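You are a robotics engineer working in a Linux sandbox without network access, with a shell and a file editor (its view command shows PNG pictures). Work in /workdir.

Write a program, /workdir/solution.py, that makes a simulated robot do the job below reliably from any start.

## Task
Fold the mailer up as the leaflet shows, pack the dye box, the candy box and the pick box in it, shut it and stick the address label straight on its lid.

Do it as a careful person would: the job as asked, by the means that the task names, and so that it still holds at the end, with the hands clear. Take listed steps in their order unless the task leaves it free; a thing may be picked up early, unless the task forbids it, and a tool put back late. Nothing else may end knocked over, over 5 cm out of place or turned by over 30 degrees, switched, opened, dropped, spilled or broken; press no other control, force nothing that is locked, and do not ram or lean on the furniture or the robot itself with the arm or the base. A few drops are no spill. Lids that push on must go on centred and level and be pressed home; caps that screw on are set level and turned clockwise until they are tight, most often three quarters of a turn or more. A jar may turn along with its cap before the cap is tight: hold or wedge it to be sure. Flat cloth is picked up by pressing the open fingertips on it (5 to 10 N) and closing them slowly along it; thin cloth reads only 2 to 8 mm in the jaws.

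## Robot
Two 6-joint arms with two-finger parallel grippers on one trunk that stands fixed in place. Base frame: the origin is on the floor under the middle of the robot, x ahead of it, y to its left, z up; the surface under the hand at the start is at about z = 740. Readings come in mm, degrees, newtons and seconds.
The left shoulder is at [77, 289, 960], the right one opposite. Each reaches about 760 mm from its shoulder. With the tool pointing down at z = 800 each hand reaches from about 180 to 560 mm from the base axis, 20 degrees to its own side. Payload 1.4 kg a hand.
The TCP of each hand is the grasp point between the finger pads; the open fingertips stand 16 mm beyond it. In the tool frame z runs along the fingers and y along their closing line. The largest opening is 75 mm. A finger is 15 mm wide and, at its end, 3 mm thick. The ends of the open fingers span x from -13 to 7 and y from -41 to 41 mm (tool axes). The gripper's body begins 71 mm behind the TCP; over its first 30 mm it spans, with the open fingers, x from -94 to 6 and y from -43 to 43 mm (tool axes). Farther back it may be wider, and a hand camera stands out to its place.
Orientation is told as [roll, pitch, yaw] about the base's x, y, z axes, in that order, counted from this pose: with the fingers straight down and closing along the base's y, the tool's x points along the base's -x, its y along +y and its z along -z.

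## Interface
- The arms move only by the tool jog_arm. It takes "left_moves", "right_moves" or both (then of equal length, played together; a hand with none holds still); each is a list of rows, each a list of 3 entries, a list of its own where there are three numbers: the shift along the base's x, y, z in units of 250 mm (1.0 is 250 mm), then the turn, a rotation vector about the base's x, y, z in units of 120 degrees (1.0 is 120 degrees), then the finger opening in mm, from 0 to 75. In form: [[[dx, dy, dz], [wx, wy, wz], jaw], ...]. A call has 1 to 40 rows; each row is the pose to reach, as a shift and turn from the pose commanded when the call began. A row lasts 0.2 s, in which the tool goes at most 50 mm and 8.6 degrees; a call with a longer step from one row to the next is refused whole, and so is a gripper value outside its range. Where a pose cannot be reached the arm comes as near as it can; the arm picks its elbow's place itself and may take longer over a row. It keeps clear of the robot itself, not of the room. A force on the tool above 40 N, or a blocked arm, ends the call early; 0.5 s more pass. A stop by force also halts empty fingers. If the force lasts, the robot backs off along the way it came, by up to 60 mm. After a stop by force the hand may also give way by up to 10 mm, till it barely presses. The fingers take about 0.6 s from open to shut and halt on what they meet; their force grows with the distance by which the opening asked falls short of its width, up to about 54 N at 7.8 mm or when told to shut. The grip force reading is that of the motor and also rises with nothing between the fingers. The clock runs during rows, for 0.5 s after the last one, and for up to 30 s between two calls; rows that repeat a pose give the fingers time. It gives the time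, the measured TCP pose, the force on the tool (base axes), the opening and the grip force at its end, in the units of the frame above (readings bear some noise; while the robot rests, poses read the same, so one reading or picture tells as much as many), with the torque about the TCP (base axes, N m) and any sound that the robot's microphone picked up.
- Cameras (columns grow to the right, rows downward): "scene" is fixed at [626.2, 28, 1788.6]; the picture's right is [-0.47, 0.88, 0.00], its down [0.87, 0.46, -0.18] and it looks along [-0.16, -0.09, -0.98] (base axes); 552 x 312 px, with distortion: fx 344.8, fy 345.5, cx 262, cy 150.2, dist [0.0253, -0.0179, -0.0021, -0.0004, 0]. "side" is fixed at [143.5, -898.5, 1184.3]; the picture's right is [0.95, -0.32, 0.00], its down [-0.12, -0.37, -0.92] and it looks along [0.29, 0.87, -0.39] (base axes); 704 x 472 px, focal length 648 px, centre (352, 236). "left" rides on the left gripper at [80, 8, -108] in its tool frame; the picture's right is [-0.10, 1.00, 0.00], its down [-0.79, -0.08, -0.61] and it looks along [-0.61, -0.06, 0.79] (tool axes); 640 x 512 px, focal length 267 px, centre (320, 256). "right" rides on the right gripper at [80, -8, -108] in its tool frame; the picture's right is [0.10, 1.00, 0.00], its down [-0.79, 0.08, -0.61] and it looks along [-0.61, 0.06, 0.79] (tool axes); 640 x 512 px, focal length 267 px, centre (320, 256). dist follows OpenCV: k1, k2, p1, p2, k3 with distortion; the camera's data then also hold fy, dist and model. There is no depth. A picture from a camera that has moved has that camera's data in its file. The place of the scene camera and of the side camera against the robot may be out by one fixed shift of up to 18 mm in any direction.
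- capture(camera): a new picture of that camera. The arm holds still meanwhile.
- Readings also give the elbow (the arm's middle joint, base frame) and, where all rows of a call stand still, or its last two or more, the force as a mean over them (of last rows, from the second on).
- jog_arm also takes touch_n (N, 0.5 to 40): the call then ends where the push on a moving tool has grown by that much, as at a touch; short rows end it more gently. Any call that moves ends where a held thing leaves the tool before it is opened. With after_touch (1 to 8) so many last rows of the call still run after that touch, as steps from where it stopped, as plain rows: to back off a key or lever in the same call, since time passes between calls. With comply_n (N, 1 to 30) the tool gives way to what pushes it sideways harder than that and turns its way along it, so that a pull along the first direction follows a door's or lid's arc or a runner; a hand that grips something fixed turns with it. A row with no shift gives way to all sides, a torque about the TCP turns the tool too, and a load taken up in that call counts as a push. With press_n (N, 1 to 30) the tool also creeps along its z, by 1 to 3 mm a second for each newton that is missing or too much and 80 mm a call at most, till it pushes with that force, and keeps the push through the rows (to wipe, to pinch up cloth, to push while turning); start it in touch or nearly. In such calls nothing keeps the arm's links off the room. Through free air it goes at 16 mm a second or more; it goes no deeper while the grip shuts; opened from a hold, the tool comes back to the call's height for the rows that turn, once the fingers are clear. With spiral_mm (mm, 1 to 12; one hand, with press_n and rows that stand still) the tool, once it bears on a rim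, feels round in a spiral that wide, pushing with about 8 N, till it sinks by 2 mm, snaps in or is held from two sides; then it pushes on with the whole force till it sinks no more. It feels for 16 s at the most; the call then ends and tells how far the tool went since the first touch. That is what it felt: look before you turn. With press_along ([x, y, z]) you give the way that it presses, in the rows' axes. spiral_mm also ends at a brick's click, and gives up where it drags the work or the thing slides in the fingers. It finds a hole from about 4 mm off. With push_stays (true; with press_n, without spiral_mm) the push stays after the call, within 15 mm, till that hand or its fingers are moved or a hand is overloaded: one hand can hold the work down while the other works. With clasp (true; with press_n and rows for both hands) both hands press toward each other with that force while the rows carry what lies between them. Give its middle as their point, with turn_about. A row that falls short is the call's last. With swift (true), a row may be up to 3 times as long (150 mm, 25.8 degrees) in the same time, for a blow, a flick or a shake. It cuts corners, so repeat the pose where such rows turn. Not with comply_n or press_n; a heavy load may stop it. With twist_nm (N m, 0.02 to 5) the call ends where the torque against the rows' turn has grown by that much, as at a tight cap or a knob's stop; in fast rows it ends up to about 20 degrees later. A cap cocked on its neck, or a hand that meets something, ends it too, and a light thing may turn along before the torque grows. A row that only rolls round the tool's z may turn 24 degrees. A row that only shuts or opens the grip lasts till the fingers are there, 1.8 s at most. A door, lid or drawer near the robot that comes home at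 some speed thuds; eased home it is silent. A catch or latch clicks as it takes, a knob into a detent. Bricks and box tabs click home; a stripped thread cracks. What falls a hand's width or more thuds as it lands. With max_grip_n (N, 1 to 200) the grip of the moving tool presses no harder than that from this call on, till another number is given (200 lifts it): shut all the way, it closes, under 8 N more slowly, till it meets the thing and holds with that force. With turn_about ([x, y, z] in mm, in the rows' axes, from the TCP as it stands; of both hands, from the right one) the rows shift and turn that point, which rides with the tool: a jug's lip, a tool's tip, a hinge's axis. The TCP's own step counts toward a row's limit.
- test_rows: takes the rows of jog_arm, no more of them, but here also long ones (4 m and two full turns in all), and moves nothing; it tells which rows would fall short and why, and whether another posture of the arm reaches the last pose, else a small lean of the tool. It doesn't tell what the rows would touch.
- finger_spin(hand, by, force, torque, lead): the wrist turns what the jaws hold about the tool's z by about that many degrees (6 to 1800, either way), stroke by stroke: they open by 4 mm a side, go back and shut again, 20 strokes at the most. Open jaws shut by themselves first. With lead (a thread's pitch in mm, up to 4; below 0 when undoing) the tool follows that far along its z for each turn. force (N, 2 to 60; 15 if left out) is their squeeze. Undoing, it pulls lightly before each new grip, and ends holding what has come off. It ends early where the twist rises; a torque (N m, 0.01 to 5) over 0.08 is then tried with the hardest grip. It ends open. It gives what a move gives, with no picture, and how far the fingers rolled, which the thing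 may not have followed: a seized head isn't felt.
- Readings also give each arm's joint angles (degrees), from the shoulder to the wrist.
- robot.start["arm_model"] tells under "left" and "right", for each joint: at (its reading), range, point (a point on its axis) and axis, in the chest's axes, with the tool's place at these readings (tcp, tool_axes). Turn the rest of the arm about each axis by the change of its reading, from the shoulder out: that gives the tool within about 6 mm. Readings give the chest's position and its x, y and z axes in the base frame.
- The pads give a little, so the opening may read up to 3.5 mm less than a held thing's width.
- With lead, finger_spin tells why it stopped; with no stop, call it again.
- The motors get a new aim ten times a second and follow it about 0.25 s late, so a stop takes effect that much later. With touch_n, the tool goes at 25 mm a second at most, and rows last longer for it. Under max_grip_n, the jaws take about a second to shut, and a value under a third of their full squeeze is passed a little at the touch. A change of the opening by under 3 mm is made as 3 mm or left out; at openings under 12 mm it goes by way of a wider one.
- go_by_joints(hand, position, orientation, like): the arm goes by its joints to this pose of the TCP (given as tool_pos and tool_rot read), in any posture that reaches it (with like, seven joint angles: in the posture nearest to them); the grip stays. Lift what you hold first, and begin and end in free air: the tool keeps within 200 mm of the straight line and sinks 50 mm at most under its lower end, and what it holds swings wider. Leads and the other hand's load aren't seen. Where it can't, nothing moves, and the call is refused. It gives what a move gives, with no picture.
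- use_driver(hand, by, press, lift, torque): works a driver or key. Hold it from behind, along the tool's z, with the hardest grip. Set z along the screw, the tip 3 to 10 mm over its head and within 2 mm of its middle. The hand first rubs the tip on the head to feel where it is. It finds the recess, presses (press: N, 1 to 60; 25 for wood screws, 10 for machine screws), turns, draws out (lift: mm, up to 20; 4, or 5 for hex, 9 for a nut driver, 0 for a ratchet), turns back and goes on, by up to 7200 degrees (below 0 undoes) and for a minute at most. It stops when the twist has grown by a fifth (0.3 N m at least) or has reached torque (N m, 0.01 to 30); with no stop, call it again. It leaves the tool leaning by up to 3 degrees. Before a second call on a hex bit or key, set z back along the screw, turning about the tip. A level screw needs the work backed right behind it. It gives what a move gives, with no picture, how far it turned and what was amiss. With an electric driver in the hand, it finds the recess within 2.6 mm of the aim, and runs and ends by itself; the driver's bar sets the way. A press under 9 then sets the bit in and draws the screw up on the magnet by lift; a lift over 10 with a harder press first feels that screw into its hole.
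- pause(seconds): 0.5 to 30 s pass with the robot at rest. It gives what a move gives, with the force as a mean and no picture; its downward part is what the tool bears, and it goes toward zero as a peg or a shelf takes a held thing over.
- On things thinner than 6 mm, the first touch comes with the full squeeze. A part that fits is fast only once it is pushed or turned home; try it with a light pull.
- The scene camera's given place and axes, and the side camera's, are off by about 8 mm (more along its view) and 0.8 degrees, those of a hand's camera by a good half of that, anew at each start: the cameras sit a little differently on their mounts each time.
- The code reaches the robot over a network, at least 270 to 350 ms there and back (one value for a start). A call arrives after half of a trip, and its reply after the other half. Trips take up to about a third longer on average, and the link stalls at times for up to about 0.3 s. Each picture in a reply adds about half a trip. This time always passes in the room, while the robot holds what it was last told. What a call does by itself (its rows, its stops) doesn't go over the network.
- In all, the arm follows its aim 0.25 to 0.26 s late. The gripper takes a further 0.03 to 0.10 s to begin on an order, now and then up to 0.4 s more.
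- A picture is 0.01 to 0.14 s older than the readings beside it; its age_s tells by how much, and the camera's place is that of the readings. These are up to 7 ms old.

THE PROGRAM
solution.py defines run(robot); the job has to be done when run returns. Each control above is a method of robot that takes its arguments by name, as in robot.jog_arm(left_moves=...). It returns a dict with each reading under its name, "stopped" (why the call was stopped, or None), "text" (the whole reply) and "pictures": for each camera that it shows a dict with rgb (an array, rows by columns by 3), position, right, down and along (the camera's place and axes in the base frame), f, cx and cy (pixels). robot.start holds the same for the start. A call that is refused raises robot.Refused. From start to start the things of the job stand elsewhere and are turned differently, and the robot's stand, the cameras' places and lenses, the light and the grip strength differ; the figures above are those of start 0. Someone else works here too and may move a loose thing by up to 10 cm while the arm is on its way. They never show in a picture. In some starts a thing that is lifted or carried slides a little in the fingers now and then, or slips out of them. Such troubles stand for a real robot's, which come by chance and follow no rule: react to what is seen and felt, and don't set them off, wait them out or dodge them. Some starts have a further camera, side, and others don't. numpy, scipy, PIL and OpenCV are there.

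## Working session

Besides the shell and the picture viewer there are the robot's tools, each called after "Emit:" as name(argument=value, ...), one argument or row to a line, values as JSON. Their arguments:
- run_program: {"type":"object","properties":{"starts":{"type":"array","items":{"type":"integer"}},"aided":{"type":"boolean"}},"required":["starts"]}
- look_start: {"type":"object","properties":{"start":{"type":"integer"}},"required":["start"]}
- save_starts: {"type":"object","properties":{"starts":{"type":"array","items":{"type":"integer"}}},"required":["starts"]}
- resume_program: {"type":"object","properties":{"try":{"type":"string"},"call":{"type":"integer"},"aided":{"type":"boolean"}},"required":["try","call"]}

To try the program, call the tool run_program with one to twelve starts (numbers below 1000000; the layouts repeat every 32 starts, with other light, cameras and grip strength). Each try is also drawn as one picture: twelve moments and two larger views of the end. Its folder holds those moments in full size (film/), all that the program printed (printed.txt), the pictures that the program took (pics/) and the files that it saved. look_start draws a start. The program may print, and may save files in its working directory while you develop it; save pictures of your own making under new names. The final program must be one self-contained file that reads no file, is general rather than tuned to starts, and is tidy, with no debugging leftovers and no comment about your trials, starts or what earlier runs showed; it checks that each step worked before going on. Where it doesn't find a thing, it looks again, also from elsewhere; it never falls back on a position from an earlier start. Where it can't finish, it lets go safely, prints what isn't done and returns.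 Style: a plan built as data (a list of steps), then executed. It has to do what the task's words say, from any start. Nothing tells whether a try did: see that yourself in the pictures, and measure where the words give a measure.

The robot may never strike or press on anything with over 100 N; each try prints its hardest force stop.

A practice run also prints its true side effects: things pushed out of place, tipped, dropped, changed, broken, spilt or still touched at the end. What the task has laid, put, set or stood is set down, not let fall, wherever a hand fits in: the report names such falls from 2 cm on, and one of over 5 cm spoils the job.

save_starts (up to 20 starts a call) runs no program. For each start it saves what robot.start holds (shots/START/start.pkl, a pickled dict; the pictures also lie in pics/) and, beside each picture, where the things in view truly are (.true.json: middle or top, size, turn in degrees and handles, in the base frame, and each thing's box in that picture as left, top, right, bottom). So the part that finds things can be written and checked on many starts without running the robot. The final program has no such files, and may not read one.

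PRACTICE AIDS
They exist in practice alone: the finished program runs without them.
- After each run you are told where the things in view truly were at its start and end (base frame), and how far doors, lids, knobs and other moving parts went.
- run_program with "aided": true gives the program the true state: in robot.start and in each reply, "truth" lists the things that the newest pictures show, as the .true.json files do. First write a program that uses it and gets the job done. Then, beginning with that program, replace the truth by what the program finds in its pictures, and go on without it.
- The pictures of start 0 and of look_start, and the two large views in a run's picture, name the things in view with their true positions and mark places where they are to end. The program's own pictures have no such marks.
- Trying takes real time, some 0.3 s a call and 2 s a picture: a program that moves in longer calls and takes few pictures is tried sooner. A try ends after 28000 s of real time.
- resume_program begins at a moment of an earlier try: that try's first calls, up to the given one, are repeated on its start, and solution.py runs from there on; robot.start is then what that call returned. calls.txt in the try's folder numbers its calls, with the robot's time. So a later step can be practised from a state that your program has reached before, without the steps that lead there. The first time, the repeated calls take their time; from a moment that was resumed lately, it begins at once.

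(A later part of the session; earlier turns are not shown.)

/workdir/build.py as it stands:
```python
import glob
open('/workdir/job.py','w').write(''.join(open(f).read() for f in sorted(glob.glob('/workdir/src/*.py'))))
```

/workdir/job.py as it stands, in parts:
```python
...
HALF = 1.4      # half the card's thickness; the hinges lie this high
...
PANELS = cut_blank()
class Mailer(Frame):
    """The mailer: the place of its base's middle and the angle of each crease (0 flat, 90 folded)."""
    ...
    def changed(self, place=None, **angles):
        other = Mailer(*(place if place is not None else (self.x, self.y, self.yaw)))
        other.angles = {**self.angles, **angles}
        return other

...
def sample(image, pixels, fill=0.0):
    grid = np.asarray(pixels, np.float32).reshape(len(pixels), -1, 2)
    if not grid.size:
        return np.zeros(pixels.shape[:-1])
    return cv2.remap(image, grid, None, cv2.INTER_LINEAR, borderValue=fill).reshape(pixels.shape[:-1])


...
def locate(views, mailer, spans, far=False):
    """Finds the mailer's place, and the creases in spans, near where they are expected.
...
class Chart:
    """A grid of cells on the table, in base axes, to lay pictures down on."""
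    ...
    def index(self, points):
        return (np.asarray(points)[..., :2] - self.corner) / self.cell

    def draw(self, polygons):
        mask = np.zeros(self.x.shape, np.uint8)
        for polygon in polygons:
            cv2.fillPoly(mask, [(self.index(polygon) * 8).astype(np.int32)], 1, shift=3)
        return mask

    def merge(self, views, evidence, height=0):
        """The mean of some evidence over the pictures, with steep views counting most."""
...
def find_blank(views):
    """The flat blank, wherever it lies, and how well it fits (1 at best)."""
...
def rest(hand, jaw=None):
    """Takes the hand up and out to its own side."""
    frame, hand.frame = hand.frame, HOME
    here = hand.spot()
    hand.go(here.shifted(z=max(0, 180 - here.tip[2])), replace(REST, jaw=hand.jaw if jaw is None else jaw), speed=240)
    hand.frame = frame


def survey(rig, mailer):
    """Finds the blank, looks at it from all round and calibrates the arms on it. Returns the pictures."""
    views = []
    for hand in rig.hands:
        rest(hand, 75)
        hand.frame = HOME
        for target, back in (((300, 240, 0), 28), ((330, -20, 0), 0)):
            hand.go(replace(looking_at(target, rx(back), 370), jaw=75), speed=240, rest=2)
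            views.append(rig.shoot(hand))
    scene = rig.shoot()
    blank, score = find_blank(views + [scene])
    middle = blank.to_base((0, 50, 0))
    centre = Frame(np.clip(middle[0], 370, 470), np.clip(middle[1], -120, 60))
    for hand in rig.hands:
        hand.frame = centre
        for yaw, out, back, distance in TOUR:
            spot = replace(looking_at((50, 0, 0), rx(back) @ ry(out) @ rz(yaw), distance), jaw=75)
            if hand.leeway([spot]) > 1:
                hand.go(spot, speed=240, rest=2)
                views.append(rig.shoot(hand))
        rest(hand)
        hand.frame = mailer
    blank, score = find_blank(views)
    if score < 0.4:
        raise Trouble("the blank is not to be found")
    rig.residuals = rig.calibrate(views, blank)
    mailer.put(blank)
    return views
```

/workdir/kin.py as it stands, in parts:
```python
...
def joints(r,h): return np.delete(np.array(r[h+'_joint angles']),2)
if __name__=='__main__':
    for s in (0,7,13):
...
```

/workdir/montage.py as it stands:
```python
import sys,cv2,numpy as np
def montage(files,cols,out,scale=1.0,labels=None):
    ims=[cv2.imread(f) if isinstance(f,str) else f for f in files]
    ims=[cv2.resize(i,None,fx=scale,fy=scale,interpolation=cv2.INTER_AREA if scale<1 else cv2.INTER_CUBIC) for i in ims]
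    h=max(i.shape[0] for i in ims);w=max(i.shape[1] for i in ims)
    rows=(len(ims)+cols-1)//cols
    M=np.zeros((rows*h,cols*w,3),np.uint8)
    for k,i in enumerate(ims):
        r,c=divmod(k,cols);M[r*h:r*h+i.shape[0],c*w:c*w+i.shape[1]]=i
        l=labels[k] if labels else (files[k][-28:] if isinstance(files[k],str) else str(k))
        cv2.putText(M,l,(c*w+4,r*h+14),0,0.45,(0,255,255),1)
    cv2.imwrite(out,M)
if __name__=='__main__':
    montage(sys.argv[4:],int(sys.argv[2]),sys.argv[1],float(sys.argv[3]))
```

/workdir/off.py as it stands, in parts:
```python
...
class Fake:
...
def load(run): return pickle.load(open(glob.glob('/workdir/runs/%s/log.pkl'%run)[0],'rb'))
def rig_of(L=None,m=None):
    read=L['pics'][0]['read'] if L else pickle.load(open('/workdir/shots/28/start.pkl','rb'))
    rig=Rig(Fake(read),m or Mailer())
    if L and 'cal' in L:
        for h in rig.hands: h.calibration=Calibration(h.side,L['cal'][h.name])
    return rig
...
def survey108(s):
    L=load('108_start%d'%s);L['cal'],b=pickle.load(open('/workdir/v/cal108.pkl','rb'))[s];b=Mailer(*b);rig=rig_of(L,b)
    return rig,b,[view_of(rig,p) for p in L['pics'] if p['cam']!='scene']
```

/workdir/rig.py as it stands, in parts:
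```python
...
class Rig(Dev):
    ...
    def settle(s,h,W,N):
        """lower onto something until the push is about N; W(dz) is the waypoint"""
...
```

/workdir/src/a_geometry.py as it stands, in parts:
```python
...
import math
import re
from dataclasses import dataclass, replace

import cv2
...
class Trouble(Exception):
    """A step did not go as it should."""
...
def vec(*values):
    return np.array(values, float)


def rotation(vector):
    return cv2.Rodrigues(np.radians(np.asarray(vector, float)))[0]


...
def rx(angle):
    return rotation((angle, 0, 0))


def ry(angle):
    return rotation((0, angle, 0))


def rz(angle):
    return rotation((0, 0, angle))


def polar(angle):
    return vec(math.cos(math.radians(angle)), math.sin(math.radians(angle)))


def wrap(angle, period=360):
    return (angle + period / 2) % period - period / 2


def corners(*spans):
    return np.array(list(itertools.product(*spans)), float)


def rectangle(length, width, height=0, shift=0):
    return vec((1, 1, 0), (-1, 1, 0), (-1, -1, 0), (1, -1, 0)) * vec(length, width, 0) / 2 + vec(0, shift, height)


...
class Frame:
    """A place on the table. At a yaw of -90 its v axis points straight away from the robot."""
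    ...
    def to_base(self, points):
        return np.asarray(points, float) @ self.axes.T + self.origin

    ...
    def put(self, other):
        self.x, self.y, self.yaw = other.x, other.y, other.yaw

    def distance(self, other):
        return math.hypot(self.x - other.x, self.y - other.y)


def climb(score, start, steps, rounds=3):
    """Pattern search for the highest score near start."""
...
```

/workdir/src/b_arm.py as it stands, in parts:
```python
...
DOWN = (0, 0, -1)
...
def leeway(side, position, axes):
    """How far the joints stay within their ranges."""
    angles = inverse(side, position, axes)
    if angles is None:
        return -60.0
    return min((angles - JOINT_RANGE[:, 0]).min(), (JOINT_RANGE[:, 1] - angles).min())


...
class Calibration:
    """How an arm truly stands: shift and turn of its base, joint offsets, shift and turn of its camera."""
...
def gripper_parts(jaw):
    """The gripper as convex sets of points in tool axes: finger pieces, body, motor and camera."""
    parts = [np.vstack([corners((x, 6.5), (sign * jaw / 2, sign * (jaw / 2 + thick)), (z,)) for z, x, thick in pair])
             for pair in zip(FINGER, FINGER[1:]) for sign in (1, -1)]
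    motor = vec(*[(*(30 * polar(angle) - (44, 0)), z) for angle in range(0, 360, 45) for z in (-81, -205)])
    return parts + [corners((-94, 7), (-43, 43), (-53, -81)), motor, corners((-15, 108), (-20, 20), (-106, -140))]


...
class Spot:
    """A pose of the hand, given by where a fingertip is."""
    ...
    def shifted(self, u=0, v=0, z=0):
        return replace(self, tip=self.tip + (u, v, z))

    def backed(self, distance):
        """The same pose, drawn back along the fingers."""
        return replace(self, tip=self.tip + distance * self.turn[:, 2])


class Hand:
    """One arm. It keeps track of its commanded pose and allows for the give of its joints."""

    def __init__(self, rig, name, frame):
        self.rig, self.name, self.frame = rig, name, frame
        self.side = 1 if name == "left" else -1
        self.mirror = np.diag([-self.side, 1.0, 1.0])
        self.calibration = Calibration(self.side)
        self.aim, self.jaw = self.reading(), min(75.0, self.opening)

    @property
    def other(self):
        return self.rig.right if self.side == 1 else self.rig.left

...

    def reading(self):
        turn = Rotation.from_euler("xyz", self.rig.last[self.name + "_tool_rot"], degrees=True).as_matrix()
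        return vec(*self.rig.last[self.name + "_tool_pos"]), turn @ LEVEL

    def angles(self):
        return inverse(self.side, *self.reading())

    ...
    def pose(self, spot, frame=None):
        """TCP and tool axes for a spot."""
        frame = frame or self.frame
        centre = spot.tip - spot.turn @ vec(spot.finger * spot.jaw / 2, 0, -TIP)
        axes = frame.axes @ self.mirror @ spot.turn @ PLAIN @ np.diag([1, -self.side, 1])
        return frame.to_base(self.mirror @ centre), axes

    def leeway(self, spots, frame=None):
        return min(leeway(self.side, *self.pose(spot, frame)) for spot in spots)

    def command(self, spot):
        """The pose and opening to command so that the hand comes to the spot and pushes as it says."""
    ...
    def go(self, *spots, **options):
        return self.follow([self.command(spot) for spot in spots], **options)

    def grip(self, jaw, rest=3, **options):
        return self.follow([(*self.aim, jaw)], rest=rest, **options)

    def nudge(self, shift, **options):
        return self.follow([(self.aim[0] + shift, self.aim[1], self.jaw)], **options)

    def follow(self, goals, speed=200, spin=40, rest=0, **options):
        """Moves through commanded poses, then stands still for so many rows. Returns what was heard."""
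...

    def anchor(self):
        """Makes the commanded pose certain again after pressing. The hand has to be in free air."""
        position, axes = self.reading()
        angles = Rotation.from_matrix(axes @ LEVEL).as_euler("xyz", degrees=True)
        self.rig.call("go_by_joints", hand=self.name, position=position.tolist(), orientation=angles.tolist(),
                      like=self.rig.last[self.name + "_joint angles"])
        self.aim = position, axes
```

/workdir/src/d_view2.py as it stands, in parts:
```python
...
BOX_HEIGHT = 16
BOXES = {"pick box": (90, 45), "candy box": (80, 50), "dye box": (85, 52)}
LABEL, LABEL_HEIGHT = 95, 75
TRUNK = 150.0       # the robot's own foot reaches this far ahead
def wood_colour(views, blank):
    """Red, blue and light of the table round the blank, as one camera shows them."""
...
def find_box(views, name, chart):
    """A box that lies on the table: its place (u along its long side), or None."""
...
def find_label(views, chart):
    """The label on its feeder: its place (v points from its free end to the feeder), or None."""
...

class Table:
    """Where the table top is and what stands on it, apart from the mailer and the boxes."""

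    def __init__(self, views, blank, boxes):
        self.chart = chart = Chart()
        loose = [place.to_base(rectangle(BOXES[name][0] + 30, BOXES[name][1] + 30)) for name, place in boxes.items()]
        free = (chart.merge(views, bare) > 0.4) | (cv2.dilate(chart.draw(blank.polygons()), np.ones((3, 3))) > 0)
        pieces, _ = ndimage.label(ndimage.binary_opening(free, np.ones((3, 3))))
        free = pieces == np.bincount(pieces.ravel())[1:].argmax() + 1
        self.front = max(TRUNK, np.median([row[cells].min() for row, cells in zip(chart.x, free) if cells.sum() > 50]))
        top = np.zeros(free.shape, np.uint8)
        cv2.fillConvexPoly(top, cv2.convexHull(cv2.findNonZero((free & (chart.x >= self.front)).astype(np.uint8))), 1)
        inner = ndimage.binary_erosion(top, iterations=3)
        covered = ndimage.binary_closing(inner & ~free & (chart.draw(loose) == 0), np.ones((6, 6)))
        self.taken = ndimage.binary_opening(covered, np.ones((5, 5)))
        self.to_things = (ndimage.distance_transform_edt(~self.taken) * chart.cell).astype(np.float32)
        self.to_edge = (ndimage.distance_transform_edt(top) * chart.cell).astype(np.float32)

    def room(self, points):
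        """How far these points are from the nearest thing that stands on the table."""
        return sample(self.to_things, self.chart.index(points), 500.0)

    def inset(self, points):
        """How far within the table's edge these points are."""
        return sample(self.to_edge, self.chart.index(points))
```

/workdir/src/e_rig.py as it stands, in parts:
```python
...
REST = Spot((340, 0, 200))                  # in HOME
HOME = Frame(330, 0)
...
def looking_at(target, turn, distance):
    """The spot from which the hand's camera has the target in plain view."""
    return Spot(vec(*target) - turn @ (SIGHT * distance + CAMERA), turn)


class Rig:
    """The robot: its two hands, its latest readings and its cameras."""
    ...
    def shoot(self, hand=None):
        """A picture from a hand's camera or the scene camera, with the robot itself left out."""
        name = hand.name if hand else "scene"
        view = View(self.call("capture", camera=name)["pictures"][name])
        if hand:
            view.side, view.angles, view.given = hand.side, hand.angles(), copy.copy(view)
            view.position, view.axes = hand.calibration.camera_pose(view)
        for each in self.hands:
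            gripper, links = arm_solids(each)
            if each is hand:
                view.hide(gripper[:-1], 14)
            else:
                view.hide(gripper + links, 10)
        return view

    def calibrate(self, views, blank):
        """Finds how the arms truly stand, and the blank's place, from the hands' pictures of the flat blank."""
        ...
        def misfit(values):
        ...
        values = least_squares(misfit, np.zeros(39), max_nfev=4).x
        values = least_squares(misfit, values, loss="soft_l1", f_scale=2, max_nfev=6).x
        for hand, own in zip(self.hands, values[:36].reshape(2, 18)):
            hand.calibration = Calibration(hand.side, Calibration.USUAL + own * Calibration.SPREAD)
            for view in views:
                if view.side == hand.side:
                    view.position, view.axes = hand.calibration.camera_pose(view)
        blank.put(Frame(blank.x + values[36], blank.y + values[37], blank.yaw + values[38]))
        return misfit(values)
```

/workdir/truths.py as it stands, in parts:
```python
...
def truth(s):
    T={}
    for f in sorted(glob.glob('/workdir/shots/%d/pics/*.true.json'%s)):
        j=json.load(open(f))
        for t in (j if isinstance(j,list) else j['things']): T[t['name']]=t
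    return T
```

```bash
cd /workdir; python3 - <<'E'
p='src/b_arm.py';s=open(p).read()
s=s.replace('''        return replace(self, tip=self.tip + distance * self.turn[:, 2])
''','''        return replace(self, tip=self.tip + distance * self.turn[:, 2])

    def centred(self):
        """The same pose, given by the point between the fingertips."""
        return replace(self, tip=self.tip - self.turn[:, 0] * self.finger * self.jaw / 2, finger=0)

    def raised(self):
        """Higher by as much as a leaning fingertip's corner hangs below its middle."""
        return self.shifted(z=6 * abs(self.turn[2, 1]))

    def pressing(self, force):
        return replace(self, push=(0, 0, -force))

    def opened(self, jaw):
        return replace(self, jaw=jaw, grip=None)
''')
s=s.replace('''    def anchor(self):''','''    def settle(self, spot):
        """Lowers the fingertips till they press as the spot says. Returns how much higher than the spot that is."""
        height = 3.0
        for _ in range(4):
            self.go(spot.shifted(z=height), speed=30, rest=1)
            excess = spot.push[2] - self.push()[2] - 3
            if abs(excess) < 3:
                break
            height += np.clip(excess / 4, -3, 3)
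        return height

    def pinch(self, spot, **options):
        """Shuts the fingers on card."""
        self.go(spot, rest=4, max_grip_n=200, **options)
        if self.opening < 1:
            raise Trouble(f"the {self.name} hand missed the card")

    def swing(self, spots, force, **options):
        """Moves on from the first spot through the others while it presses the work down on the table."""
        goals = [self.command(spot) for spot in spots]
        sunk = vec(0, 0, self.aim[0][2] - goals[0][0][2])
        return self.follow([(position + sunk, axes, jaw) for position, axes, jaw in goals[1:]], speed=60, spin=25,
                           press_n=force, press_along=DOWN, **options)

    def leave(self, jaw=24, distance=90):
        """Lets go and draws back along the fingers."""
        self.grip(jaw)
        self.nudge(-distance * self.aim[1][:, 2], speed=150, rest=1)
        self.anchor()

    def anchor(self):''')
open(p,'w').write(s)
p='src/d_view2.py';s=open(p).read()
i=s.index('class Table:')
s=s[:i]+'''def signed_distance(mask, cell):
    return ((ndimage.distance_transform_edt(mask) - ndimage.distance_transform_edt(mask == 0)) * cell).astype(np.float32)


def box_outline(name, place, margin=0):
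    return place.to_base(rectangle(BOXES[name][0] + 2 * margin, BOXES[name][1] + 2 * margin))


class Table:
    """Where the table top is and what stands on it, apart from the mailer and the boxes."""

    def __init__(self, views, blank, boxes, label):
        self.chart = chart = Chart()
        free = (chart.merge(views, bare) > 0.4) | (cv2.dilate(chart.draw(blank.polygons()), np.ones((3, 3))) > 0)
        pieces, _ = ndimage.label(ndimage.binary_opening(free, np.ones((3, 3))))
        free = pieces == np.bincount(pieces.ravel())[1:].argmax() + 1
        self.front = max(TRUNK, np.median([row[cells].min() for row, cells in zip(chart.x, free) if cells.sum() > 50]))
        top = np.zeros(free.shape, np.uint8)
        cv2.fillConvexPoly(top, cv2.convexHull(cv2.findNonZero((free & (chart.x >= self.front)).astype(np.uint8))), 1)
        loose = chart.draw([box_outline(name, place, 15) for name, place in boxes.items()])
        covered = ndimage.binary_closing(ndimage.binary_erosion(top, iterations=3) & ~free & (loose == 0), np.ones((6, 6)))
        feeder = chart.draw([label.to_base(rectangle(LABEL, LABEL)), label.to_base(rectangle(120, 118, shift=35))])
        self.taken = ndimage.binary_opening(covered, np.ones((5, 5))) | (feeder > 0)
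        self.to_things, self.to_edge = signed_distance(~self.taken, chart.cell), signed_distance(top, chart.cell)

    def clear_of(self, polygons):
        """A function that tells how far points are from these polygons."""
        distances = signed_distance(self.chart.draw(polygons) == 0, self.chart.cell)
        return lambda points: sample(distances, self.chart.index(points), 500.0) if polygons else np.full(len(points), 500.0)

    def room(self, points):
        """How far these points are from the nearest thing that stands on the table."""
        return sample(self.to_things, self.chart.index(points), 500.0)

    def inset(self, points):
        """How far within the table's edge these points are."""
        return sample(self.to_edge, self.chart.index(points), -100.0)
'''
open(p,'w').write(s)
E
cat > src/f_survey.py <<'E'


# ---------------------------------------------------------------- the job's state, and looking

TOUR = ((-30, 10, 15, 310), (0, 0, 30, 290), (0, 0, 0, 240), (0, 30, 0, 290), (45, 15, 5, 350), (60, 0, 25, 300),
        (90, 0, 0, 240), (90, 45, 0, 290), (125, 22, 12, 320))      # yaw, lean out, lean back, distance
OVERVIEWS = (((300, 240, 0), 28), ((330, -20, 0), 0))               # target in HOME, lean back
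ABOVE = Spot((60, 30, 150), rx(8))
OVER_FRONT = Spot((140, 5, 170), ry(20) @ rz(90))
BEFORE = Spot((60, -110, 170), rx(30))
BESIDE = Spot((230, 20, 230), ry(50) @ rz(90))


class Job:
    """The robot and all that it knows of the table."""

    def __init__(self, robot):
        self.mailer = Mailer()
        self.rig = Rig(robot, self.mailer)
        self.boxes, self.packed, self.label, self.table = {}, [], None, None

    def picture(self, hand, spot, frame=None):
        with hand.working_in(frame or self.mailer):
            hand.go(spot, speed=240, rest=2)
        return self.rig.shoot(hand)

    def look(self, hand, spot, spans=None, frame=None):
        """Finds the mailer's place anew, and the angles of the creases in spans (least and most for each)."""
        views = [self.picture(hand, spot, frame)]
        for attempt in range(3):
            seen, share = locate(views, self.mailer, spans or {}, far=attempt > 0)
            if share > 0.4:
                self.mailer.put(seen)
                self.mailer.angles = seen.angles
                return
            if attempt:
                views = [self.picture(hand, spot.shifted(30, -20, 60), frame)]
        raise Trouble("the mailer is not to be found")

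    def angle(self, crease):
        return self.mailer.angles[crease]


def rest(hand, jaw=None):
    """Takes the hand up and out to its own side."""
    with hand.working_in(HOME):
        here = hand.spot()
        hand.go(here.shifted(z=max(0, 180 - here.tip[2])), REST.opened(hand.jaw if jaw is None else jaw), speed=240)


def survey(job):
    """Finds the blank, calibrates the arms on it from all round, and finds the other things."""
    rig, views = job.rig, []
    for hand in rig.hands:
        rest(hand, 75)
        views += [job.picture(hand, looking_at(target, rx(back), 370).opened(75), HOME) for target, back in OVERVIEWS]
        rest(hand)
    middle = find_blank(views + [rig.shoot()])[0].to_base((0, 50, 0))
    centre = Frame(np.clip(middle[0], 370, 470), np.clip(middle[1], -120, 60))
    for hand in rig.hands:
        spots = [looking_at((50, 0, 0), rx(back) @ ry(out) @ rz(yaw), distance).opened(75) for yaw, out, back, distance in TOUR]
        views += [job.picture(hand, spot, centre) for spot in spots if hand.leeway([spot], centre) > 1]
        rest(hand)
    blank, score = find_blank(views)
    if score < 0.5:
        raise Trouble("the blank is not to be found")
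    rig.calibrate(views, blank)
    job.mailer.put(blank)
    for hand in rig.hands:
        own = [view for view in views if view.side == hand.side]
        hand.wood = wood_colour(own, blank)
        for view in own:
            view.wood = hand.wood
    chart = Chart()
    found = {name: find_box(views, name, chart) for name in BOXES}
    job.label, score = find_label(views, chart)
    if score < 0.6 or min(score for _, score in found.values()) < 1.4:
        raise Trouble("the boxes and the label are not all to be found")
    job.boxes = {name: place for name, (place, _) in found.items()}
    job.table = Table(views, blank, job.boxes, job.label)
E
python3 - <<'E'
p='/workdir/src/b_arm.py';s=open(p).read()
s=s.replace('''        self.calibration = Calibration(self.side)
''','''        self.calibration, self.wood = Calibration(self.side), None
''')
s=s.replace('''    def reading(self):''','''    @contextmanager
    def working_in(self, frame):
        usual, self.frame = self.frame, frame
        try:
            yield
        finally:
            self.frame = usual

    def reading(self):''')
open(p,'w').write(s)
p='/workdir/src/a_geometry.py';s=open(p).read()
s=s.replace("import re\n","import re\nfrom contextlib import contextmanager\n")
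open(p,'w').write(s)
p='/workdir/src/e_rig.py';s=open(p).read()
s=s.replace("view.side, view.angles, view.given = hand.side, hand.angles(), copy.copy(view)","view.side, view.wood, view.angles, view.given = hand.side, hand.wood, hand.angles(), copy.copy(view)")
s=s.replace("        return misfit(values)\n","")
open(p,'w').write(s)
E
cat > src/g_place.py <<'E'


# ---------------------------------------------------------------- choosing places

LOCAL = Frame(0, 0, 0)
CLUTTER = 95        # what stands on the table is at most this high
SLAB = 190          # the robot keeps a low hand this far ahead of its origin


def dense(polygons, step=12):
    """Points along the outlines of polygons."""
    return np.vstack([np.linspace(start, end, 2 + int(np.linalg.norm(end - start) / step))
                      for polygon in polygons for start, end in zip(polygon, np.roll(polygon, -1, axis=0))])


class Demand:
    """What some work asks of a place: that the hands reach its spots, and room for them and for what they work on."""

    def __init__(self, job, spots, body, foot, avoid=None):
        self.table, self.foot = job.table, foot
        self.avoid = avoid or job.table.clear_of([box_outline(*box) for box in job.boxes.items()])
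        self.poses = [(hand.side, *hand.pose(spot, LOCAL)) for hand, spot in spots]
        hands = np.vstack([np.vstack(gripper_parts(spot.jaw)) @ axes.T + position - LOCAL.origin
                           for (_, spot), (_, position, axes) in zip(spots, self.poses)])
        self.hands, self.body = hands[hands[:, 2] < 150], body
        self.solid = np.vstack([body, hands[hands[:, 2] < CLUTTER]])
        self.low = self.solid[self.solid[:, 2] < BOX_HEIGHT + 12]
        self.foot = np.vstack([foot, hands[hands[:, 2] < 6]])

    def margins(self, place):
        """How much there is to spare, in degrees of the joints' ranges or in units of 4 mm."""
        axes, shift = place.axes, vec(place.x, place.y, 0)
        reach = min(leeway(side, axes @ position + shift, axes @ turn) for side, position, turn in self.poses)
        lengths = (self.table.room(place.to_base(self.solid)).min(), self.avoid(place.to_base(self.low)).min() + 10,
                   self.table.inset(place.to_base(self.foot)).min() + 5, self.table.inset(place.to_base(self.body)).min() + 60,
                   place.to_base(self.hands)[:, 0].min() - SLAB + 20)
        return np.r_[reach, vec(*lengths) / 4]

    def cost(self, place):
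        return float((np.maximum(0, 8 - self.margins(place)) ** 2).sum())


def mailer_demand(job, spots, mailer=None, avoid=None):
    body = dense((mailer or job.mailer).changed((0, 0, 0)).polygons()) - LOCAL.origin
    return Demand(job, spots, body[body[:, 2] < CLUTTER], rectangle(207, 118), avoid)


def best_station(job, demand, near):
    """The best place for the mailer, facing the robot and not needlessly far from a given one."""
    def score(values):
        place = Frame(*values)
        return -demand.cost(place) - (place.distance(near) / 60) ** 2 - ((place.yaw + 90) / 8) ** 2

    grid = corners(np.arange(job.table.front + 70, job.table.front + 300, 25), range(-150, 151, 30), range(-114, -65, 12))
    return Frame(*climb(score, max(grid, key=score), (12, 15, 6))[0])


def blend(keys, step=15):
    """Places along a way through these (x, y, yaw), about so many mm or a third as many degrees apart."""
    legs = [np.linspace(a, b, 2 + int(np.abs((b - a) * (1, 1, 3)).max() / step))[1:] for a, b in zip(keys, keys[1:])]
    return np.vstack(legs)


def route(job, goal):
    """A way for the flat blank to a place, turning about its middle where there is most room."""
    middle, mailer = vec(0, 63, 0), job.mailer
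    outline = (dense([panel.outline for panel in PANELS.values()], 25) - middle) @ (1, 1j, 0)
    start, end = mailer.to_base(middle)[:2], goal.to_base(middle)[:2]
    short = wrap(goal.yaw - mailer.yaw)

    def cost(way):
        points = (way[:, :2] @ (1, 1j))[:, None] + np.exp(1j * np.radians(way[:, 2:])) * outline
        points = np.dstack([points.real, points.imag])
        tight = np.maximum(0, 25 - job.table.room(points).min(axis=1))
        overhang = np.maximum(0, -20 - job.table.inset(points).min(axis=1))
        return tight.max() ** 2 + (tight ** 2).mean() + overhang.max() ** 2 / 100 + len(way) / 2

    vias = [(start + end) / 2, *(end + corners(range(-120, 41, 20), range(-150, 151, 30)))]
    ways = [blend([vec(*start, mailer.yaw), vec(*via, mailer.yaw + share * turn),
                   vec(*via, mailer.yaw + (1 - share) * turn), vec(*end, mailer.yaw + turn)])
            for turn in (short, short - math.copysign(360, short)) if abs(turn) < 230 for via in vias for share in (0, 0.25, 0.5)]
    return [Frame(*(way[:2] - (rz(way[2]) @ middle)[:2]), wrap(way[2])) for way in min(ways, key=cost)]


def carry(job, hand, spot, way, speed=80):
    """Takes the mailer along a way by the hold that the hand has on it."""
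    goals = []
    for place in way:
        job.mailer.put(place)
        goals.append(hand.command(spot))
    hand.follow(goals, speed=speed, spin=25, rest=1)


def way_to_station(job, spots):
    """The way to a better place for the work at these spots; empty if the present one will do."""
    demand, mailer = mailer_demand(job, spots), job.mailer
    goal = best_station(job, demand, mailer)
    if demand.cost(mailer) < demand.cost(goal) + 6:
        return []
    return [Frame(*values) for values in blend([vec(mailer.x, mailer.y, mailer.yaw), vec(goal.x, goal.y, goal.yaw)], 30)]
E
cat > src/h_fold.py <<'E'


# ---------------------------------------------------------------- folding: poses

@dataclass
class Leaf:
    """A panel that lies flat, as a hand takes it."""
    crease: str
    hinge: tuple
    out: tuple          # from the hinge to the free edge
    length: float
    turn: np.ndarray    # the hand's, with a finger on each side of the panel
    gap: float          # how far behind the hinge the one finger stands
    squeeze: float
    press: float

    def folded(self, angle):
        return rotation(np.cross((*self.out, 0), (0, 0, 1)) * angle)

    def astride(self, angle, jaw, behind, height=2.8, press=0, grip=None):
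        """One finger on the card behind the hinge, and the hand turned up about it by an angle."""
        out = vec(*self.out, 0)
        push = -out * press * 0.2 * (angle > 0) - (0, 0, press)
        finger = -int(np.sign(out @ self.turn[:, 0]))
        return Spot(vec(*self.hinge, height) - out * behind, self.folded(angle) @ self.turn, jaw, push, finger, grip).raised()

    def pinched(self, angle, radius, jaw=0):
        """The fingers on both faces of the panel as it stands at an angle."""
        tip = vec(*self.hinge, HALF) + self.folded(angle) @ (*self.out, 0) * radius
        return Spot(tip, self.folded(angle - 90) @ self.turn, jaw)

    def strokes(self):
        return [self.astride(angle, 75, self.gap) for angle in (0, 44)]


def back_ear(hand, sign=1, flip=0, lean=25):
    name = hand.name if sign > 0 else hand.other.name
    return Leaf(f"{name} back ear", (100 * sign, 92), (sign, 0), 53.5, rx(lean) @ rz(flip), 9, 5.5, 18)


def inner_wall(hand):
    return Leaf(f"{hand.name} inner wall", (180.1, 0), (1, 0), 67.2, rx(10), 4.5, 7, 18)


def front_wall(u=50, lean=10):
    return Leaf("front wall", (u, -59), (0, -1), 69.5, ry(lean) @ rz(90), 3, 11, 22)


ON_BASE = Spot((70, 0, 2), ry(12), 20).pressing(12)
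ON_SIDE = Spot((150, 10, 2), ry(10), 20).pressing(10)
ON_WALL = Spot((100, -15, 48), rx(25))
ON_FRONT = Spot((68, -59.5, 45), ry(30) @ rz(90))


def ear_push(angle, radius=40, force=0):
    """Shut fingers against the outer face of a back ear."""
    normal = polar(angle + 90)
    u, z = vec(100, HALF + 2) + radius * polar(angle) - 3 * normal
    return Spot((u, 92, z), rx(20) @ ry(np.interp(angle, (60, 150), (25, 8))), push=(force * normal[0], 0, force * normal[1]))


def front_ear_hold(angle, jaw=0, yaw=None):
    """The fingers from above on a front ear, once the front wall stands."""
    turn = rx(4) @ rz((angle if yaw is None else yaw) - 90)
    return Spot(vec(100, -59, HALF) + rx(4) @ (*(34 * polar(angle)), 42), turn, jaw)


def back_ear_hold(wall, lean, ear=90, jaw=0):
    """The fingers on a standing back ear, with the back wall at an angle."""
    tip = vec(0, 59, HALF) + rx(wall) @ (100 + 37 * polar(ear)[0], 26, 37 * polar(ear)[1])
    return Spot(tip, rx(wall) @ ry(90 - ear) @ rx(lean), jaw).backed(-8)


def at_side(u, z, lean, jaw, back, finger=-1, push=(0, 0, 0)):
    return Spot((u, -20, z), rx(back) @ ry(lean), jaw, push, finger)


def on_roll(outer, inner, radius, lean, jaw, force=0, back=27):
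    """The inner finger against the inner wall, with the outer wall at one angle and the inner one folded on by another."""
    normal = polar(outer + inner - 90)
    top = vec(103.3, HALF) + 70 * polar(outer) + 6.8 * polar(outer + max(inner / 4, min(90, inner - 42)))
    u, z = top + radius * polar(outer + inner) + HALF * normal
    return at_side(u, z, lean, jaw, back, push=(-force * normal[0], 0, -force * normal[1]))


ROLL_START = [at_side(265, 80, 30, 0, 10), at_side(268, 25, 42, 0, 10), at_side(265, 5, 42, 0, 10)]
ROLL_UP = [at_side(232, 5, 42, 0, 10), on_roll(12, 20, 45, 42, 0, back=10), on_roll(30, 30, 40, 42, 0, 3, 14),
           on_roll(60, 36, 30, 42, 30, 5, 22), on_roll(86, 42, 24, 42, 60, 6)]
ROLL_IN = [on_roll(90, 65, 27, 38, 56, 8), on_roll(90, 95, 32, 30, 48, 8), on_roll(90, 120, 38, 16, 45, 7),
           on_roll(90, 145, 46, 4, 37, 6)]
ROLL_HOME = [at_side(82, 24, -3, 25, 27, push=(3, 0, 0)), at_side(90, 28, -2, 15, 24, push=(2, 0, 0)),
             at_side(100, 32, 0, 0, 22, 0)]


def both(job, spots):
    return [(hand, spot) for hand in job.rig.hands for spot in spots]


def flat_work(job):
    hand = job.rig.right
    sweep = [ear_push(35, 62), ear_push(158), ON_BASE]
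    return both(job, back_ear(hand).strokes() + inner_wall(hand).strokes() + sweep) + [(hand, spot) for spot in front_wall().strokes()]


def front_wall_work(job):
    return [(job.rig.right, front_wall(20, 35).pinched(angle, 34)) for angle in (55, 100, 148)]


def ear_work(job):
    rig = job.rig
    raising = [(rig.right, back_ear_hold(wall, -15)) for wall in (0, 36)] + [(rig.left, back_ear_hold(wall, -46)) for wall in (36, 83)]
    return both(job, [front_ear_hold(angle) for angle in (14, 90, 158)] + [ON_SIDE]) + raising


def roll_work(hand, hold):
    return [(hand, spot) for spot in ROLL_START + ROLL_UP + ROLL_IN + ROLL_HOME] + [(hand.other, hold)]
E
cat > t.py <<'E'
from off import *
import os
out={}
for s in (0,1,2,14,15,19,27,29):
    rig,b,views=survey108(s)
    for side in (1,-1):
        own=[v for v in views if v.side==side];w=wood_colour(own,b)
        for v in own: v.wood=w
    ch=Chart();boxes={n:find_box(views,n,ch) for n in BOXES};lab,sc=find_label(views,ch)
    boxes={n:p for n,(p,_) in boxes.items()}
    tb=Table(views,b,boxes,lab);out[s]=(b,boxes,lab,tb);t=truths.truth(s)['address label']
    print(s,tb.front,lab,round(sc,2),t['centre'],t['yaw'])
pickle.dump(out,open('v/scenes.pkl','wb'))
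E
python3 build.py; time python3 t.py
```

```text
0 240.0 Frame(x=np.float64(568.0), y=np.float64(-366.0), yaw=np.float64(-100.5)) 1.42 [571.0, -367.0, 815.0] -100.0
1 184.0 Frame(x=np.float64(428.0), y=np.float64(-350.0), yaw=np.float64(-117.0)) 1.33 [439.0, -350.0, 815.0] -115.0
2 150.0 Frame(x=np.float64(468.0), y=np.float64(-402.0), yaw=np.float64(-86.0)) 1.41 [457.0, -404.0, 815.0] -84.0
14 244.0 Frame(x=np.float64(540.0), y=np.float64(-390.0), yaw=np.float64(-89.5)) 1.32 [537.0, -398.0, 815.0] -88.0
15 352.0 Frame(x=np.float64(708.0), y=np.float64(-410.0), yaw=np.float64(-94.0)) 1.32 [698.0, -420.0, 815.0] -94.0
19 150.0 Frame(x=np.float64(428.0), y=np.float64(-350.0), yaw=np.float64(-98.5)) 1.17 [420.0, -352.0, 815.0] -98.0
27 150.0 Frame(x=np.float64(452.0), y=np.float64(-402.0), yaw=np.float64(-104.0)) 1.38 [449.0, -407.0, 815.0] -101.0
29 150.0 Frame(x=np.float64(456.0), y=np.float64(-250.0), yaw=np.float64(-98.5)) 1.32 [457.0, -257.0, 815.0] -96.0
real	0m22.044s
user	0m20.677s
sys	0m1.204s
```

```bash
cd /workdir; cat > t2.py <<'E'
from off import *
S=pickle.load(open('v/scenes.pkl','rb'))
def mkjob(s):
    j=Job(Fake(pickle.load(open('/workdir/shots/28/start.pkl','rb'))));b,j.boxes,j.label,j.table=S[s];j.mailer.put(b);return j
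UP={'front wall':88,'back wall':88,'left back ear':90,'right back ear':90,'left front ear':90,'right front ear':90}
if __name__=='__main__':
  for s in S:
    j=mkjob(s);free=j.table.clear_of([]);near=j.mailer;print('--',s,j.table.front)
    for name,spots,ang in (('flat',flat_work(j),{}),('over',front_wall_work(j),{}),('ears',ear_work(j),{}),('rollR',roll_work(j.rig.right,back_ear_hold(83,-46)),UP),('rollL',roll_work(j.rig.left,ON_WALL),{**UP,'right outer wall':90,'right wall top':90,'right inner wall':90})):
        t=time.time();d=mailer_demand(j,spots,j.mailer.changed(**ang),free);near=best_station(j,d,near)
        print(name,vec(near.x,near.y,near.yaw).round(),d.margins(near).round(),'%.1fs'%(time.time()-t))
E
python3 t2.py
```

```text
-- 0 240.0
flat [ 410.  -34. -102.] [  9.   8. 128.   9.  21.  15.] 0.2s
over [ 391.  -19. -102.] [  8.  13. 128.  20.  17.   8.] 0.1s
ears [360. -19. -93.] [  8.  22. 128.  16.  12.  11.] 0.2s
rollR [389. -19. -90.] [ 38.  15. 128.  25.  38.   8.] 0.2s
rollL [392. -71. -90.] [ 43.   8. 128.  26.  39.   9.] 0.3s
-- 1 184.0
flat [360.  22. -92.] [  8.   8. 128.  13.  27.   8.] 0.3s
over [373.  22. -99.] [ 11.   4. 128.  31.  28.   4.] 0.1s
ears [354.   0. -93.] [  8.  10. 128.  29.  25.  10.] 0.2s
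rollR [ 482.   75. -114.] [ 28.   3. 128.  44.  53.   6.] 0.2s
rollL [485. -82. -90.] [ 46.   8. 128.  63.  76.  32.] 0.2s
-- 2 150.0
flat [351. -45. -90.] [ 13.   6. 128.  19.  34.   6.] 0.3s
over [364.  26. -98.] [ 11.   2. 128.  37.  34.   1.] 0.1s
ears [345.  -4. -93.] [ 10.   7. 128.  34.  31.   7.] 0.2s
rollR [ 414.   11. -102.] [ 32.   3. 128.  48.  56.   6.] 0.2s
rollL [ 414. -146.  -90.] [ 44.   8. 128.  53.  66.  14.] 0.2s
-- 14 244.0
flat [ 408.  -38. -102.] [  8.  12. 128.   8.  20.  15.] 0.2s
over [ 389.  -26. -102.] [  8.  13. 128.  19.  14.   7.] 0.1s
ears [355. -34. -90.] [  8.  16. 128.  15.  11.   9.] 0.2s
rollR [389. -34. -90.] [ 37.   9. 128.  24.  37.   8.] 0.2s
rollL [ 392. -120.  -90.] [ 40.   8. 128.  24.  38.   9.] 0.2s
-- 15 352.0
flat [ 437.  -19. -104.] [  1.   6. 128. -13.  -1.  21.] 0.2s
over [ 472.  -11. -114.] [  7.  14. 128.   8.   4.  25.] 0.1s
ears [472. -11. -90.] [-60.  10. 128.  18.  13.  38.] 0.2s
rollR [472. -11. -90.] [ 43.  10. 128.  18.  31.  29.] 0.2s
rollL [ 472. -120.  -90.] [ 47.   8. 128.  18.  31.  29.] 0.2s
-- 19 150.0
flat [345.  15. -90.] [ 11.   5. 128.  17.  32.   5.] 0.2s
over [364.  79. -99.] [ 19.   1. 128.  37.  33.   2.] 0.1s
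ears [339.   0. -93.] [  8.   6. 128.  33.  29.   6.] 0.2s
rollR [398.  75. -99.] [ 35.   1. 128.  45.  55.   6.] 0.3s
rollL [398. -90. -90.] [ 44.   8. 128.  49.  62.  10.] 0.2s
-- 27 150.0
flat [336. -60. -90.] [ 10.   2. 128.  15.  30.   3.] 0.3s
over [ 354.  -98. -102.] [  6.  -4. 128.  33.  29.  -1.] 0.1s
ears [ 320.  -79. -100.] [  8.   4. 128.  25.  22.   4.] 0.2s
rollR [ 407.  -34. -102.] [ 29.   1. 128.  46.  54.   4.] 0.2s
rollL [ 408. -172. -102.] [ 37.   6. 128.  46.  60.  10.] 0.2s
-- 29 150.0
flat [341.  38. -94.] [ 13.   2. 128.  15.  29.   3.] 0.3s
over [ 370.  128. -100.] [ 15.  -5. 128.  38.  34.   3.] 0.1s
ears [335.  38. -90.] [  5.   4. 128.  33.  30.   4.] 0.2s
rollR [ 401.  120. -102.] [ 29.   3. 128.  44.  52.   2.] 0.2s
rollL [445. -34. -90.] [ 45.   8. 128.  61.  74.  22.] 0.2s
```

```bash
cd /workdir; cat > t3.py <<'E'
from t2 import *
j=mkjob(15);R,L=j.rig.right,j.rig.left
def row(name,hand,spots):
    print(name.ljust(22),' '.join('%4.0f'%max(hand.leeway(spots,Frame(x,y,-90)) for y in (0,)) for x in range(380,501,20)),'| y-60',' '.join('%4.0f'%hand.leeway(spots,Frame(x,-60*(-hand.side),-90)) for x in range(380,501,20)))
for lean in (25,35): row('ear stroke %d'%lean,R,back_ear(R,lean=lean).strokes())
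row('inner',R,inner_wall(R).strokes());row('sweep',R,[ear_push(35,62),ear_push(158)]);row('onbase',R,[ON_BASE]);row('onside',R,[ON_SIDE]);row('front',R,front_wall().strokes())
for a in (14,90,158): row('front ear %d'%a,R,[front_ear_hold(a)])
for w,l in ((0,-15),(36,-15),(36,-46),(83,-46),(0,0),(0,15),(42,-26),(62,-46)): row('back %d %d'%(w,l),R,[back_ear_hold(w,l)])
for u,o in ((20,35),(40,35),(20,20),(60,45),(20,50)): row('over %d %d'%(u,o),R,[front_wall(u,o).pinched(a,34) for a in (55,100,148)])
row('above',R,[ABOVE]);row('overfront',R,[OVER_FRONT]);row('before',R,[BEFORE]);row('beside',R,[BESIDE])
E
python3 t3.py
```

```text
ear stroke 25            27   24   18  -60  -60  -60  -60 | y-60   39   39   39   37   27   13  -60
ear stroke 35            34   34   35   35   32   22    3 | y-60   35   36   36   36   37   37   38
inner                    30   28   26   24   21   17   12 | y-60   43   41   40   38   35   32   29
sweep                    65   62   56   48   39   28   11 | y-60   64   63   63   58   50   40   29
onbase                   55   52   48   45   40   35   24 | y-60   57   54   51   47   43   39   33
onside                   55   52   48   45   40   36   30 | y-60   55   52   49   45   41   37   32
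front                     3   -3  -11  -60  -60  -60  -60 | y-60    7    2   -3  -10  -24  -60  -60
front ear 14             17   18   20   21   22   23   24 | y-60   28   29   30   31   31   32   33
front ear 90             48   46   43   41   38   34   30 | y-60   52   50   47   45   42   39   35
front ear 158            47   45   43   41   38   35   32 | y-60   52   51   49   47   44   42   39
back 0 -15              -60  -60  -60  -60  -60  -60  -60 | y-60   -1  -60  -60  -60  -60  -60  -60
back 36 -15              64   61   59   56   53   46   36 | y-60   66   66   64   61   58   55   47
back 36 -46              14    6  -60  -60  -60  -60  -60 | y-60   20   14    6  -60  -60  -60  -60
back 83 -46              48   52   57   62   66   72   72 | y-60   39   44   48   53   58   64   69
back 0 0                 27   21    5  -60  -60  -60  -60 | y-60   32   28   22    6  -60  -60  -60
back 0 15                52   49   46   40   29   13  -60 | y-60   57   54   51   47   41   30   13
back 42 -26              57   54   52   48   45   37   25 | y-60   61   59   56   53   50   46   38
back 62 -46              59   57   54   52   48   45   35 | y-60   64   61   59   56   53   50   46
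over 20 35              -60  -60  -60  -60  -60  -60  -60 | y-60  -15  -60  -60  -60  -60  -60  -60
over 40 35              -17  -60  -60  -60  -60  -60  -60 | y-60  -14  -31  -60  -60  -60  -60  -60
over 20 20              -60  -60  -60  -60  -60  -60  -60 | y-60  -60  -60  -60  -60  -60  -60  -60
over 60 45               -2  -11  -60  -60  -60  -60  -60 | y-60   -7  -14  -28  -60  -60  -60  -60
over 20 50               10    1  -13  -60  -60  -60  -60 | y-60    1   -6  -16  -60  -60  -60  -60
above                    23   20   17   11   -3  -60  -60 | y-60   28   26   23   19   15    7  -60
overfront                30   28   26   23   21   17   13 | y-60   27   26   24   22   19   16   12
before                   44   45   47   47   48   48   48 | y-60   46   48   50   51   52   52   53
beside                    7    6    5    3   -0   -4  -11 | y-60   -5   -6   -8  -10  -13  -19  -60
```

```bash
cd /workdir; python3 - <<'E'
p='src/g_place.py';s=open(p).read()
i=s.index('class Demand:');k=s.index('def blend(')
s=s[:i]+'''class Demand:
    """What some work asks of a place: that the hands reach its spots, and room for them and for what they work on."""

    def __init__(self, job, spots, body, foot, avoid=None):
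        self.table, self.body = job.table, body
        self.avoid = avoid or job.table.clear_of([box_outline(*box) for box in job.boxes.items()])
        self.poses = [(hand.side, *hand.pose(spot, LOCAL)) for hand, spot in spots]
        self.poses = [(side, position, axes, np.vstack(gripper_parts(spot.jaw)) @ axes.T + position - LOCAL.origin)
                      for (side, position, axes), (_, spot) in zip(self.poses, spots)]
        hands = np.vstack([points for *_, points in self.poses])
        self.near, self.hands = hands[hands[:, 2] < 150], hands[hands[:, 2] < CLUTTER]
        self.low = np.vstack([points[points[:, 2] < BOX_HEIGHT + 12] for points in (body, hands)])
        self.foot = np.vstack([foot, hands[hands[:, 2] < 6]])

    def margins(self, place):
        """How much there is to spare, in degrees of the joints' ranges or in units of 4 mm."""
        axes, shift, table = place.axes, vec(place.x, place.y, 0), self.table
        reach = min(leeway(side, axes @ position + shift, axes @ turn) for side, position, turn, _ in self.poses)
        body, hands, low, foot, near = map(place.to_base, (self.body, self.hands, self.low, self.foot, self.near))
        lengths = (table.room(hands).min(initial=99), table.room(body).min() + 8, self.avoid(low).min() + 12,
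                   table.inset(foot).min() + 8, table.inset(body).min() + 110, near[:, 0].min(initial=999) - SLAB + 20)
        return np.r_[reach, vec(*lengths) / 4]

    def cost(self, place):
        margins = self.margins(place)
        return float((np.maximum(0, 8 - margins) ** 2 + 40 * np.maximum(0, 2 - margins)).sum())


def mailer_demand(job, spots, mailer=None, avoid=None):
    body = dense((mailer or job.mailer).changed((0, 0, 0)).polygons()) - LOCAL.origin
    return Demand(job, spots, body[body[:, 2] < CLUTTER], rectangle(200, 90, shift=14), avoid)


def best_station(job, demand, near):
    """The best place for the mailer, facing the robot and not needlessly far from a given one."""
    def score(values):
        place = Frame(*values)
        return -demand.cost(place) - (place.distance(near) / 60) ** 2 - ((place.yaw + 90) / 8) ** 2

    grid = corners(job.table.front + np.arange(50, 300, 25), range(-150, 151, 30), range(-126, -53, 12))
    return Frame(*climb(score, max(grid, key=score), (12, 15, 6))[0])


'''+s[k:]
s=s.replace("CLUTTER = 95 ","CLUTTER = 85 ")
s=s.replace('''        self.poses = [(hand.side, *hand.pose(spot, LOCAL)) for hand, spot in spots]
        self.poses = [(side, position, axes, np.vstack(gripper_parts(spot.jaw)) @ axes.T + position - LOCAL.origin)
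                      for (side, position, axes), (_, spot) in zip(self.poses, spots)]
        hands = np.vstack([points for *_, points in self.poses])
''','''        self.poses = [(hand.side, *hand.pose(spot, LOCAL)) for hand, spot in spots]
        hands = np.vstack([np.vstack(gripper_parts(spot.jaw)) @ axes.T + position - LOCAL.origin
                           for (_, spot), (_, position, axes) in zip(spots, self.poses)])
''').replace("for side, position, turn, _ in self.poses","for side, position, turn in self.poses")
open(p,'w').write(s)
p='src/h_fold.py';s=open(p).read()
i=s.index('def both(')
s=s[:i]+'''def raising_grips(job, count):
    """The hands take turns at the back ears to raise the back wall: each grip's hand, first and last angle, and lean."""
    angles = np.linspace(0, BACK_WALL_UP, count + 1)
    return [(job.rig.hands[(count - 1 - i) % 2], first, last, 37 - last) for i, (first, last) in enumerate(zip(angles, angles[1:]))]


def done_by(hand, spots, hold=None):
    return [(hand, spot) for spot in spots] + ([(hand.other, hold)] if hold else [])


def side_work(job):
    hand = job.rig.right
    spots = back_ear(hand, lean=30).strokes() + inner_wall(hand).strokes() + [ear_push(35, 62), ear_push(158), ON_BASE]
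    return done_by(hand, spots) + done_by(hand.other, spots)


def front_stroke_work(hand):
    return done_by(hand, [front_wall().astride(0, 0, 3), front_wall().astride(40, 75, 3)])


def front_wall_work(hand):
    return done_by(hand, [front_wall(20, 35).pinched(angle, 34) for angle in (55, 100, 148)])


def raising_work(job, count):
    return [(hand, back_ear_hold(wall, lean)) for hand, *walls, lean in raising_grips(job, count) for wall in walls]


def ear_work(job):
    spots = [front_ear_hold(angle) for angle in (14, 90, 158)] + [ON_SIDE]
    return done_by(job.rig.left, spots) + done_by(job.rig.right, spots) + raising_work(job, 4)


def roll_work(hand):
    hold = ON_WALL if hand.side > 0 else back_ear_hold(BACK_WALL_UP, 37 - BACK_WALL_UP)
    return done_by(hand, ROLL_START + ROLL_UP + ROLL_IN + ROLL_HOME, hold)
'''
s=s.replace("ON_BASE = Spot","BACK_WALL_UP = 83\nON_BASE = Spot")
open(p,'w').write(s)
E
cat > t2.py <<'E'
from off import *
S=pickle.load(open('v/scenes.pkl','rb'))
def mkjob(s):
    j=Job(Fake(pickle.load(open('/workdir/shots/28/start.pkl','rb'))));b,j.boxes,j.label,j.table=S[s];j.mailer.put(b);return j
UP={'front wall':88,'back wall':88,'left back ear':90,'right back ear':90,'left front ear':90,'right front ear':90}
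if __name__=='__main__':
  for s in S:
    j=mkjob(s);free=j.table.clear_of([]);near=j.mailer;print('--',s,j.table.front);R,L=j.rig.right,j.rig.left
    for name,spots,ang in (('side',side_work(j),{}),('flatR',side_work(j)+front_stroke_work(R),{}),('flatL',side_work(j)+front_stroke_work(L),{}),('frontR',front_stroke_work(R)+front_wall_work(R),{}),('frontL',front_stroke_work(L)+front_wall_work(L),{}),('ears',ear_work(j),{}),('rollR',roll_work(R),UP),('rollL',roll_work(L),{**UP,'right outer wall':90,'right wall top':90,'right inner wall':90})):
        t=time.time();d=mailer_demand(j,spots,j.mailer.changed(**ang),free);near=best_station(j,d,near)
        print(name,vec(near.x,near.y,near.yaw).round().astype(int),np.minimum(d.margins(near),9).round().astype(int),end=' | ' if name in('side','flatR','frontR','ears','rollR') else '\n')
E
python3 build.py; python3 t2.py
```

```text
-- 0 240.0
side [415 -30 -90] [9 8 9 9 9 9 9] | flatR [396 -30 -90] [8 9 9 9 9 9 9] | flatL [377 -26 -90] [8 9 9 9 9 9 9]
frontR [ 390  -22 -102] [8 9 9 9 9 9 8] | frontL [393 -22 -78] [9 9 9 9 9 9 8]
ears [393 -22 -90] [9 9 9 9 9 9 9] | rollR [393 -22 -90] [9 9 9 9 9 9 9] | rollL [393 -71 -90] [9 8 9 9 9 9 9]
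-- 1 184.0
side [374  15 -90] [9 8 8 9 9 9 9] | flatR [371  15 -90] [9 8 9 9 9 9 9] | flatL [371  15 -90] [9 8 9 9 9 9 9]
frontR [378  15 -99] [9 9 5 9 9 9 5] | frontL [421  75 -66] [9 9 8 9 9 9 9]
ears [374  49 -90] [8 9 8 9 9 9 9] | rollR [412  79 -75] [9 5 6 9 9 9 9] | rollL [412 -68 -88] [9 8 9 9 9 9 9]
-- 2 150.0
side [335 -45 -90] [9 8 9 9 9 9 8] | flatR [338 -41 -90] [9 8 9 9 9 9 9] | flatL [338 -41 -90] [9 8 9 9 9 9 9]
frontR [366  26 -99] [9 9 3 9 9 9 2] | frontL [400  30 -66] [9 9 3 9 9 9 7]
ears [350   0 -92] [9 9 8 9 9 9 8] | rollR [ 412    8 -102] [9 4 6 9 9 9 5] | rollL [ 413 -120  -87] [9 8 9 9 9 9 9]
-- 14 244.0
side [372 -75 -90] [8 9 9 9 9 9 9] | flatR [369 -75 -90] [9 9 9 9 9 9 9] | flatL [356 -75 -90] [8 9 9 9 9 9 9]
frontR [ 391  -22 -102] [8 9 9 9 9 9 8] | frontL [394 -22 -78] [9 9 9 9 9 9 9]
ears [394 -22 -90] [9 9 9 9 9 9 9] | rollR [391 -22 -90] [9 8 9 9 9 9 8] | rollL [ 391 -120  -90] [9 8 9 9 9 9 8]
-- 15 352.0
side [427 -34 -90] [9 9 9 9 9 9 9] | flatR [ 439  -41 -102] [8 9 9 9 8 9 9] | flatL [408  -4 -90] [2 2 9 9 2 9 9]
frontR [ 446    4 -110] [7 9 8 9 8 9 9] | frontL [446  -8 -70] [8 9 9 9 8 9 9]
ears [446  -8 -90] [9 9 9 9 9 9 9] | rollR [446  -8 -90] [9 9 9 9 9 9 9] | rollL [ 446 -120  -90] [9 8 9 9 9 9 9]
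-- 19 150.0
side [335  19 -90] [9 8 9 9 9 9 8] | flatR [341  19 -90] [9 8 8 9 9 9 9] | flatL [341  19 -90] [9 8 8 9 9 9 9]
frontR [366  82 -98] [9 9 2 9 9 9 2] | frontL [400  71 -66] [9 9 6 9 9 9 7]
ears [347  30 -90] [8 9 7 9 9 9 7] | rollR [390  79 -72] [9 3 5 9 9 9 9] | rollL [394 -68 -88] [9 8 9 9 9 9 8]
-- 27 150.0
side [328 -60 -90] [9 3 6 9 9 9 6] | flatR [328 -60 -90] [9 3 6 9 9 9 6] | flatL [328 -60 -90] [9 3 6 9 9 9 6]
frontR [ 356  -98 -102] [ 6  9 -3  9  9  9 -1] | frontL [400 -15 -54] [ 9  9 -2  9  9  9  2]
ears [337 -30 -92] [9 9 4 9 9 9 5] | rollR [ 400  -49 -102] [9 2 7 9 9 9 2] | rollL [ 410 -172  -90] [9 8 9 9 9 9 9]
-- 29 150.0
side [334  90 -90] [8 4 5 9 9 9 8] | flatR [334  90 -90] [8 4 5 9 9 9 8] | flatL [334  90 -90] [8 4 5 9 9 9 8]
frontR [369 120 -99] [ 6  9 -3  9  9  9  3] | frontL [412 124 -69] [ 6  9 -3  9  9  9  9]
ears [340  45 -88] [7 7 4 9 9 9 4] | rollR [ 403  112 -102] [9 2 7 9 9 9 3] | rollL [403 -26 -96] [9 8 9 9 9 9 9]
```

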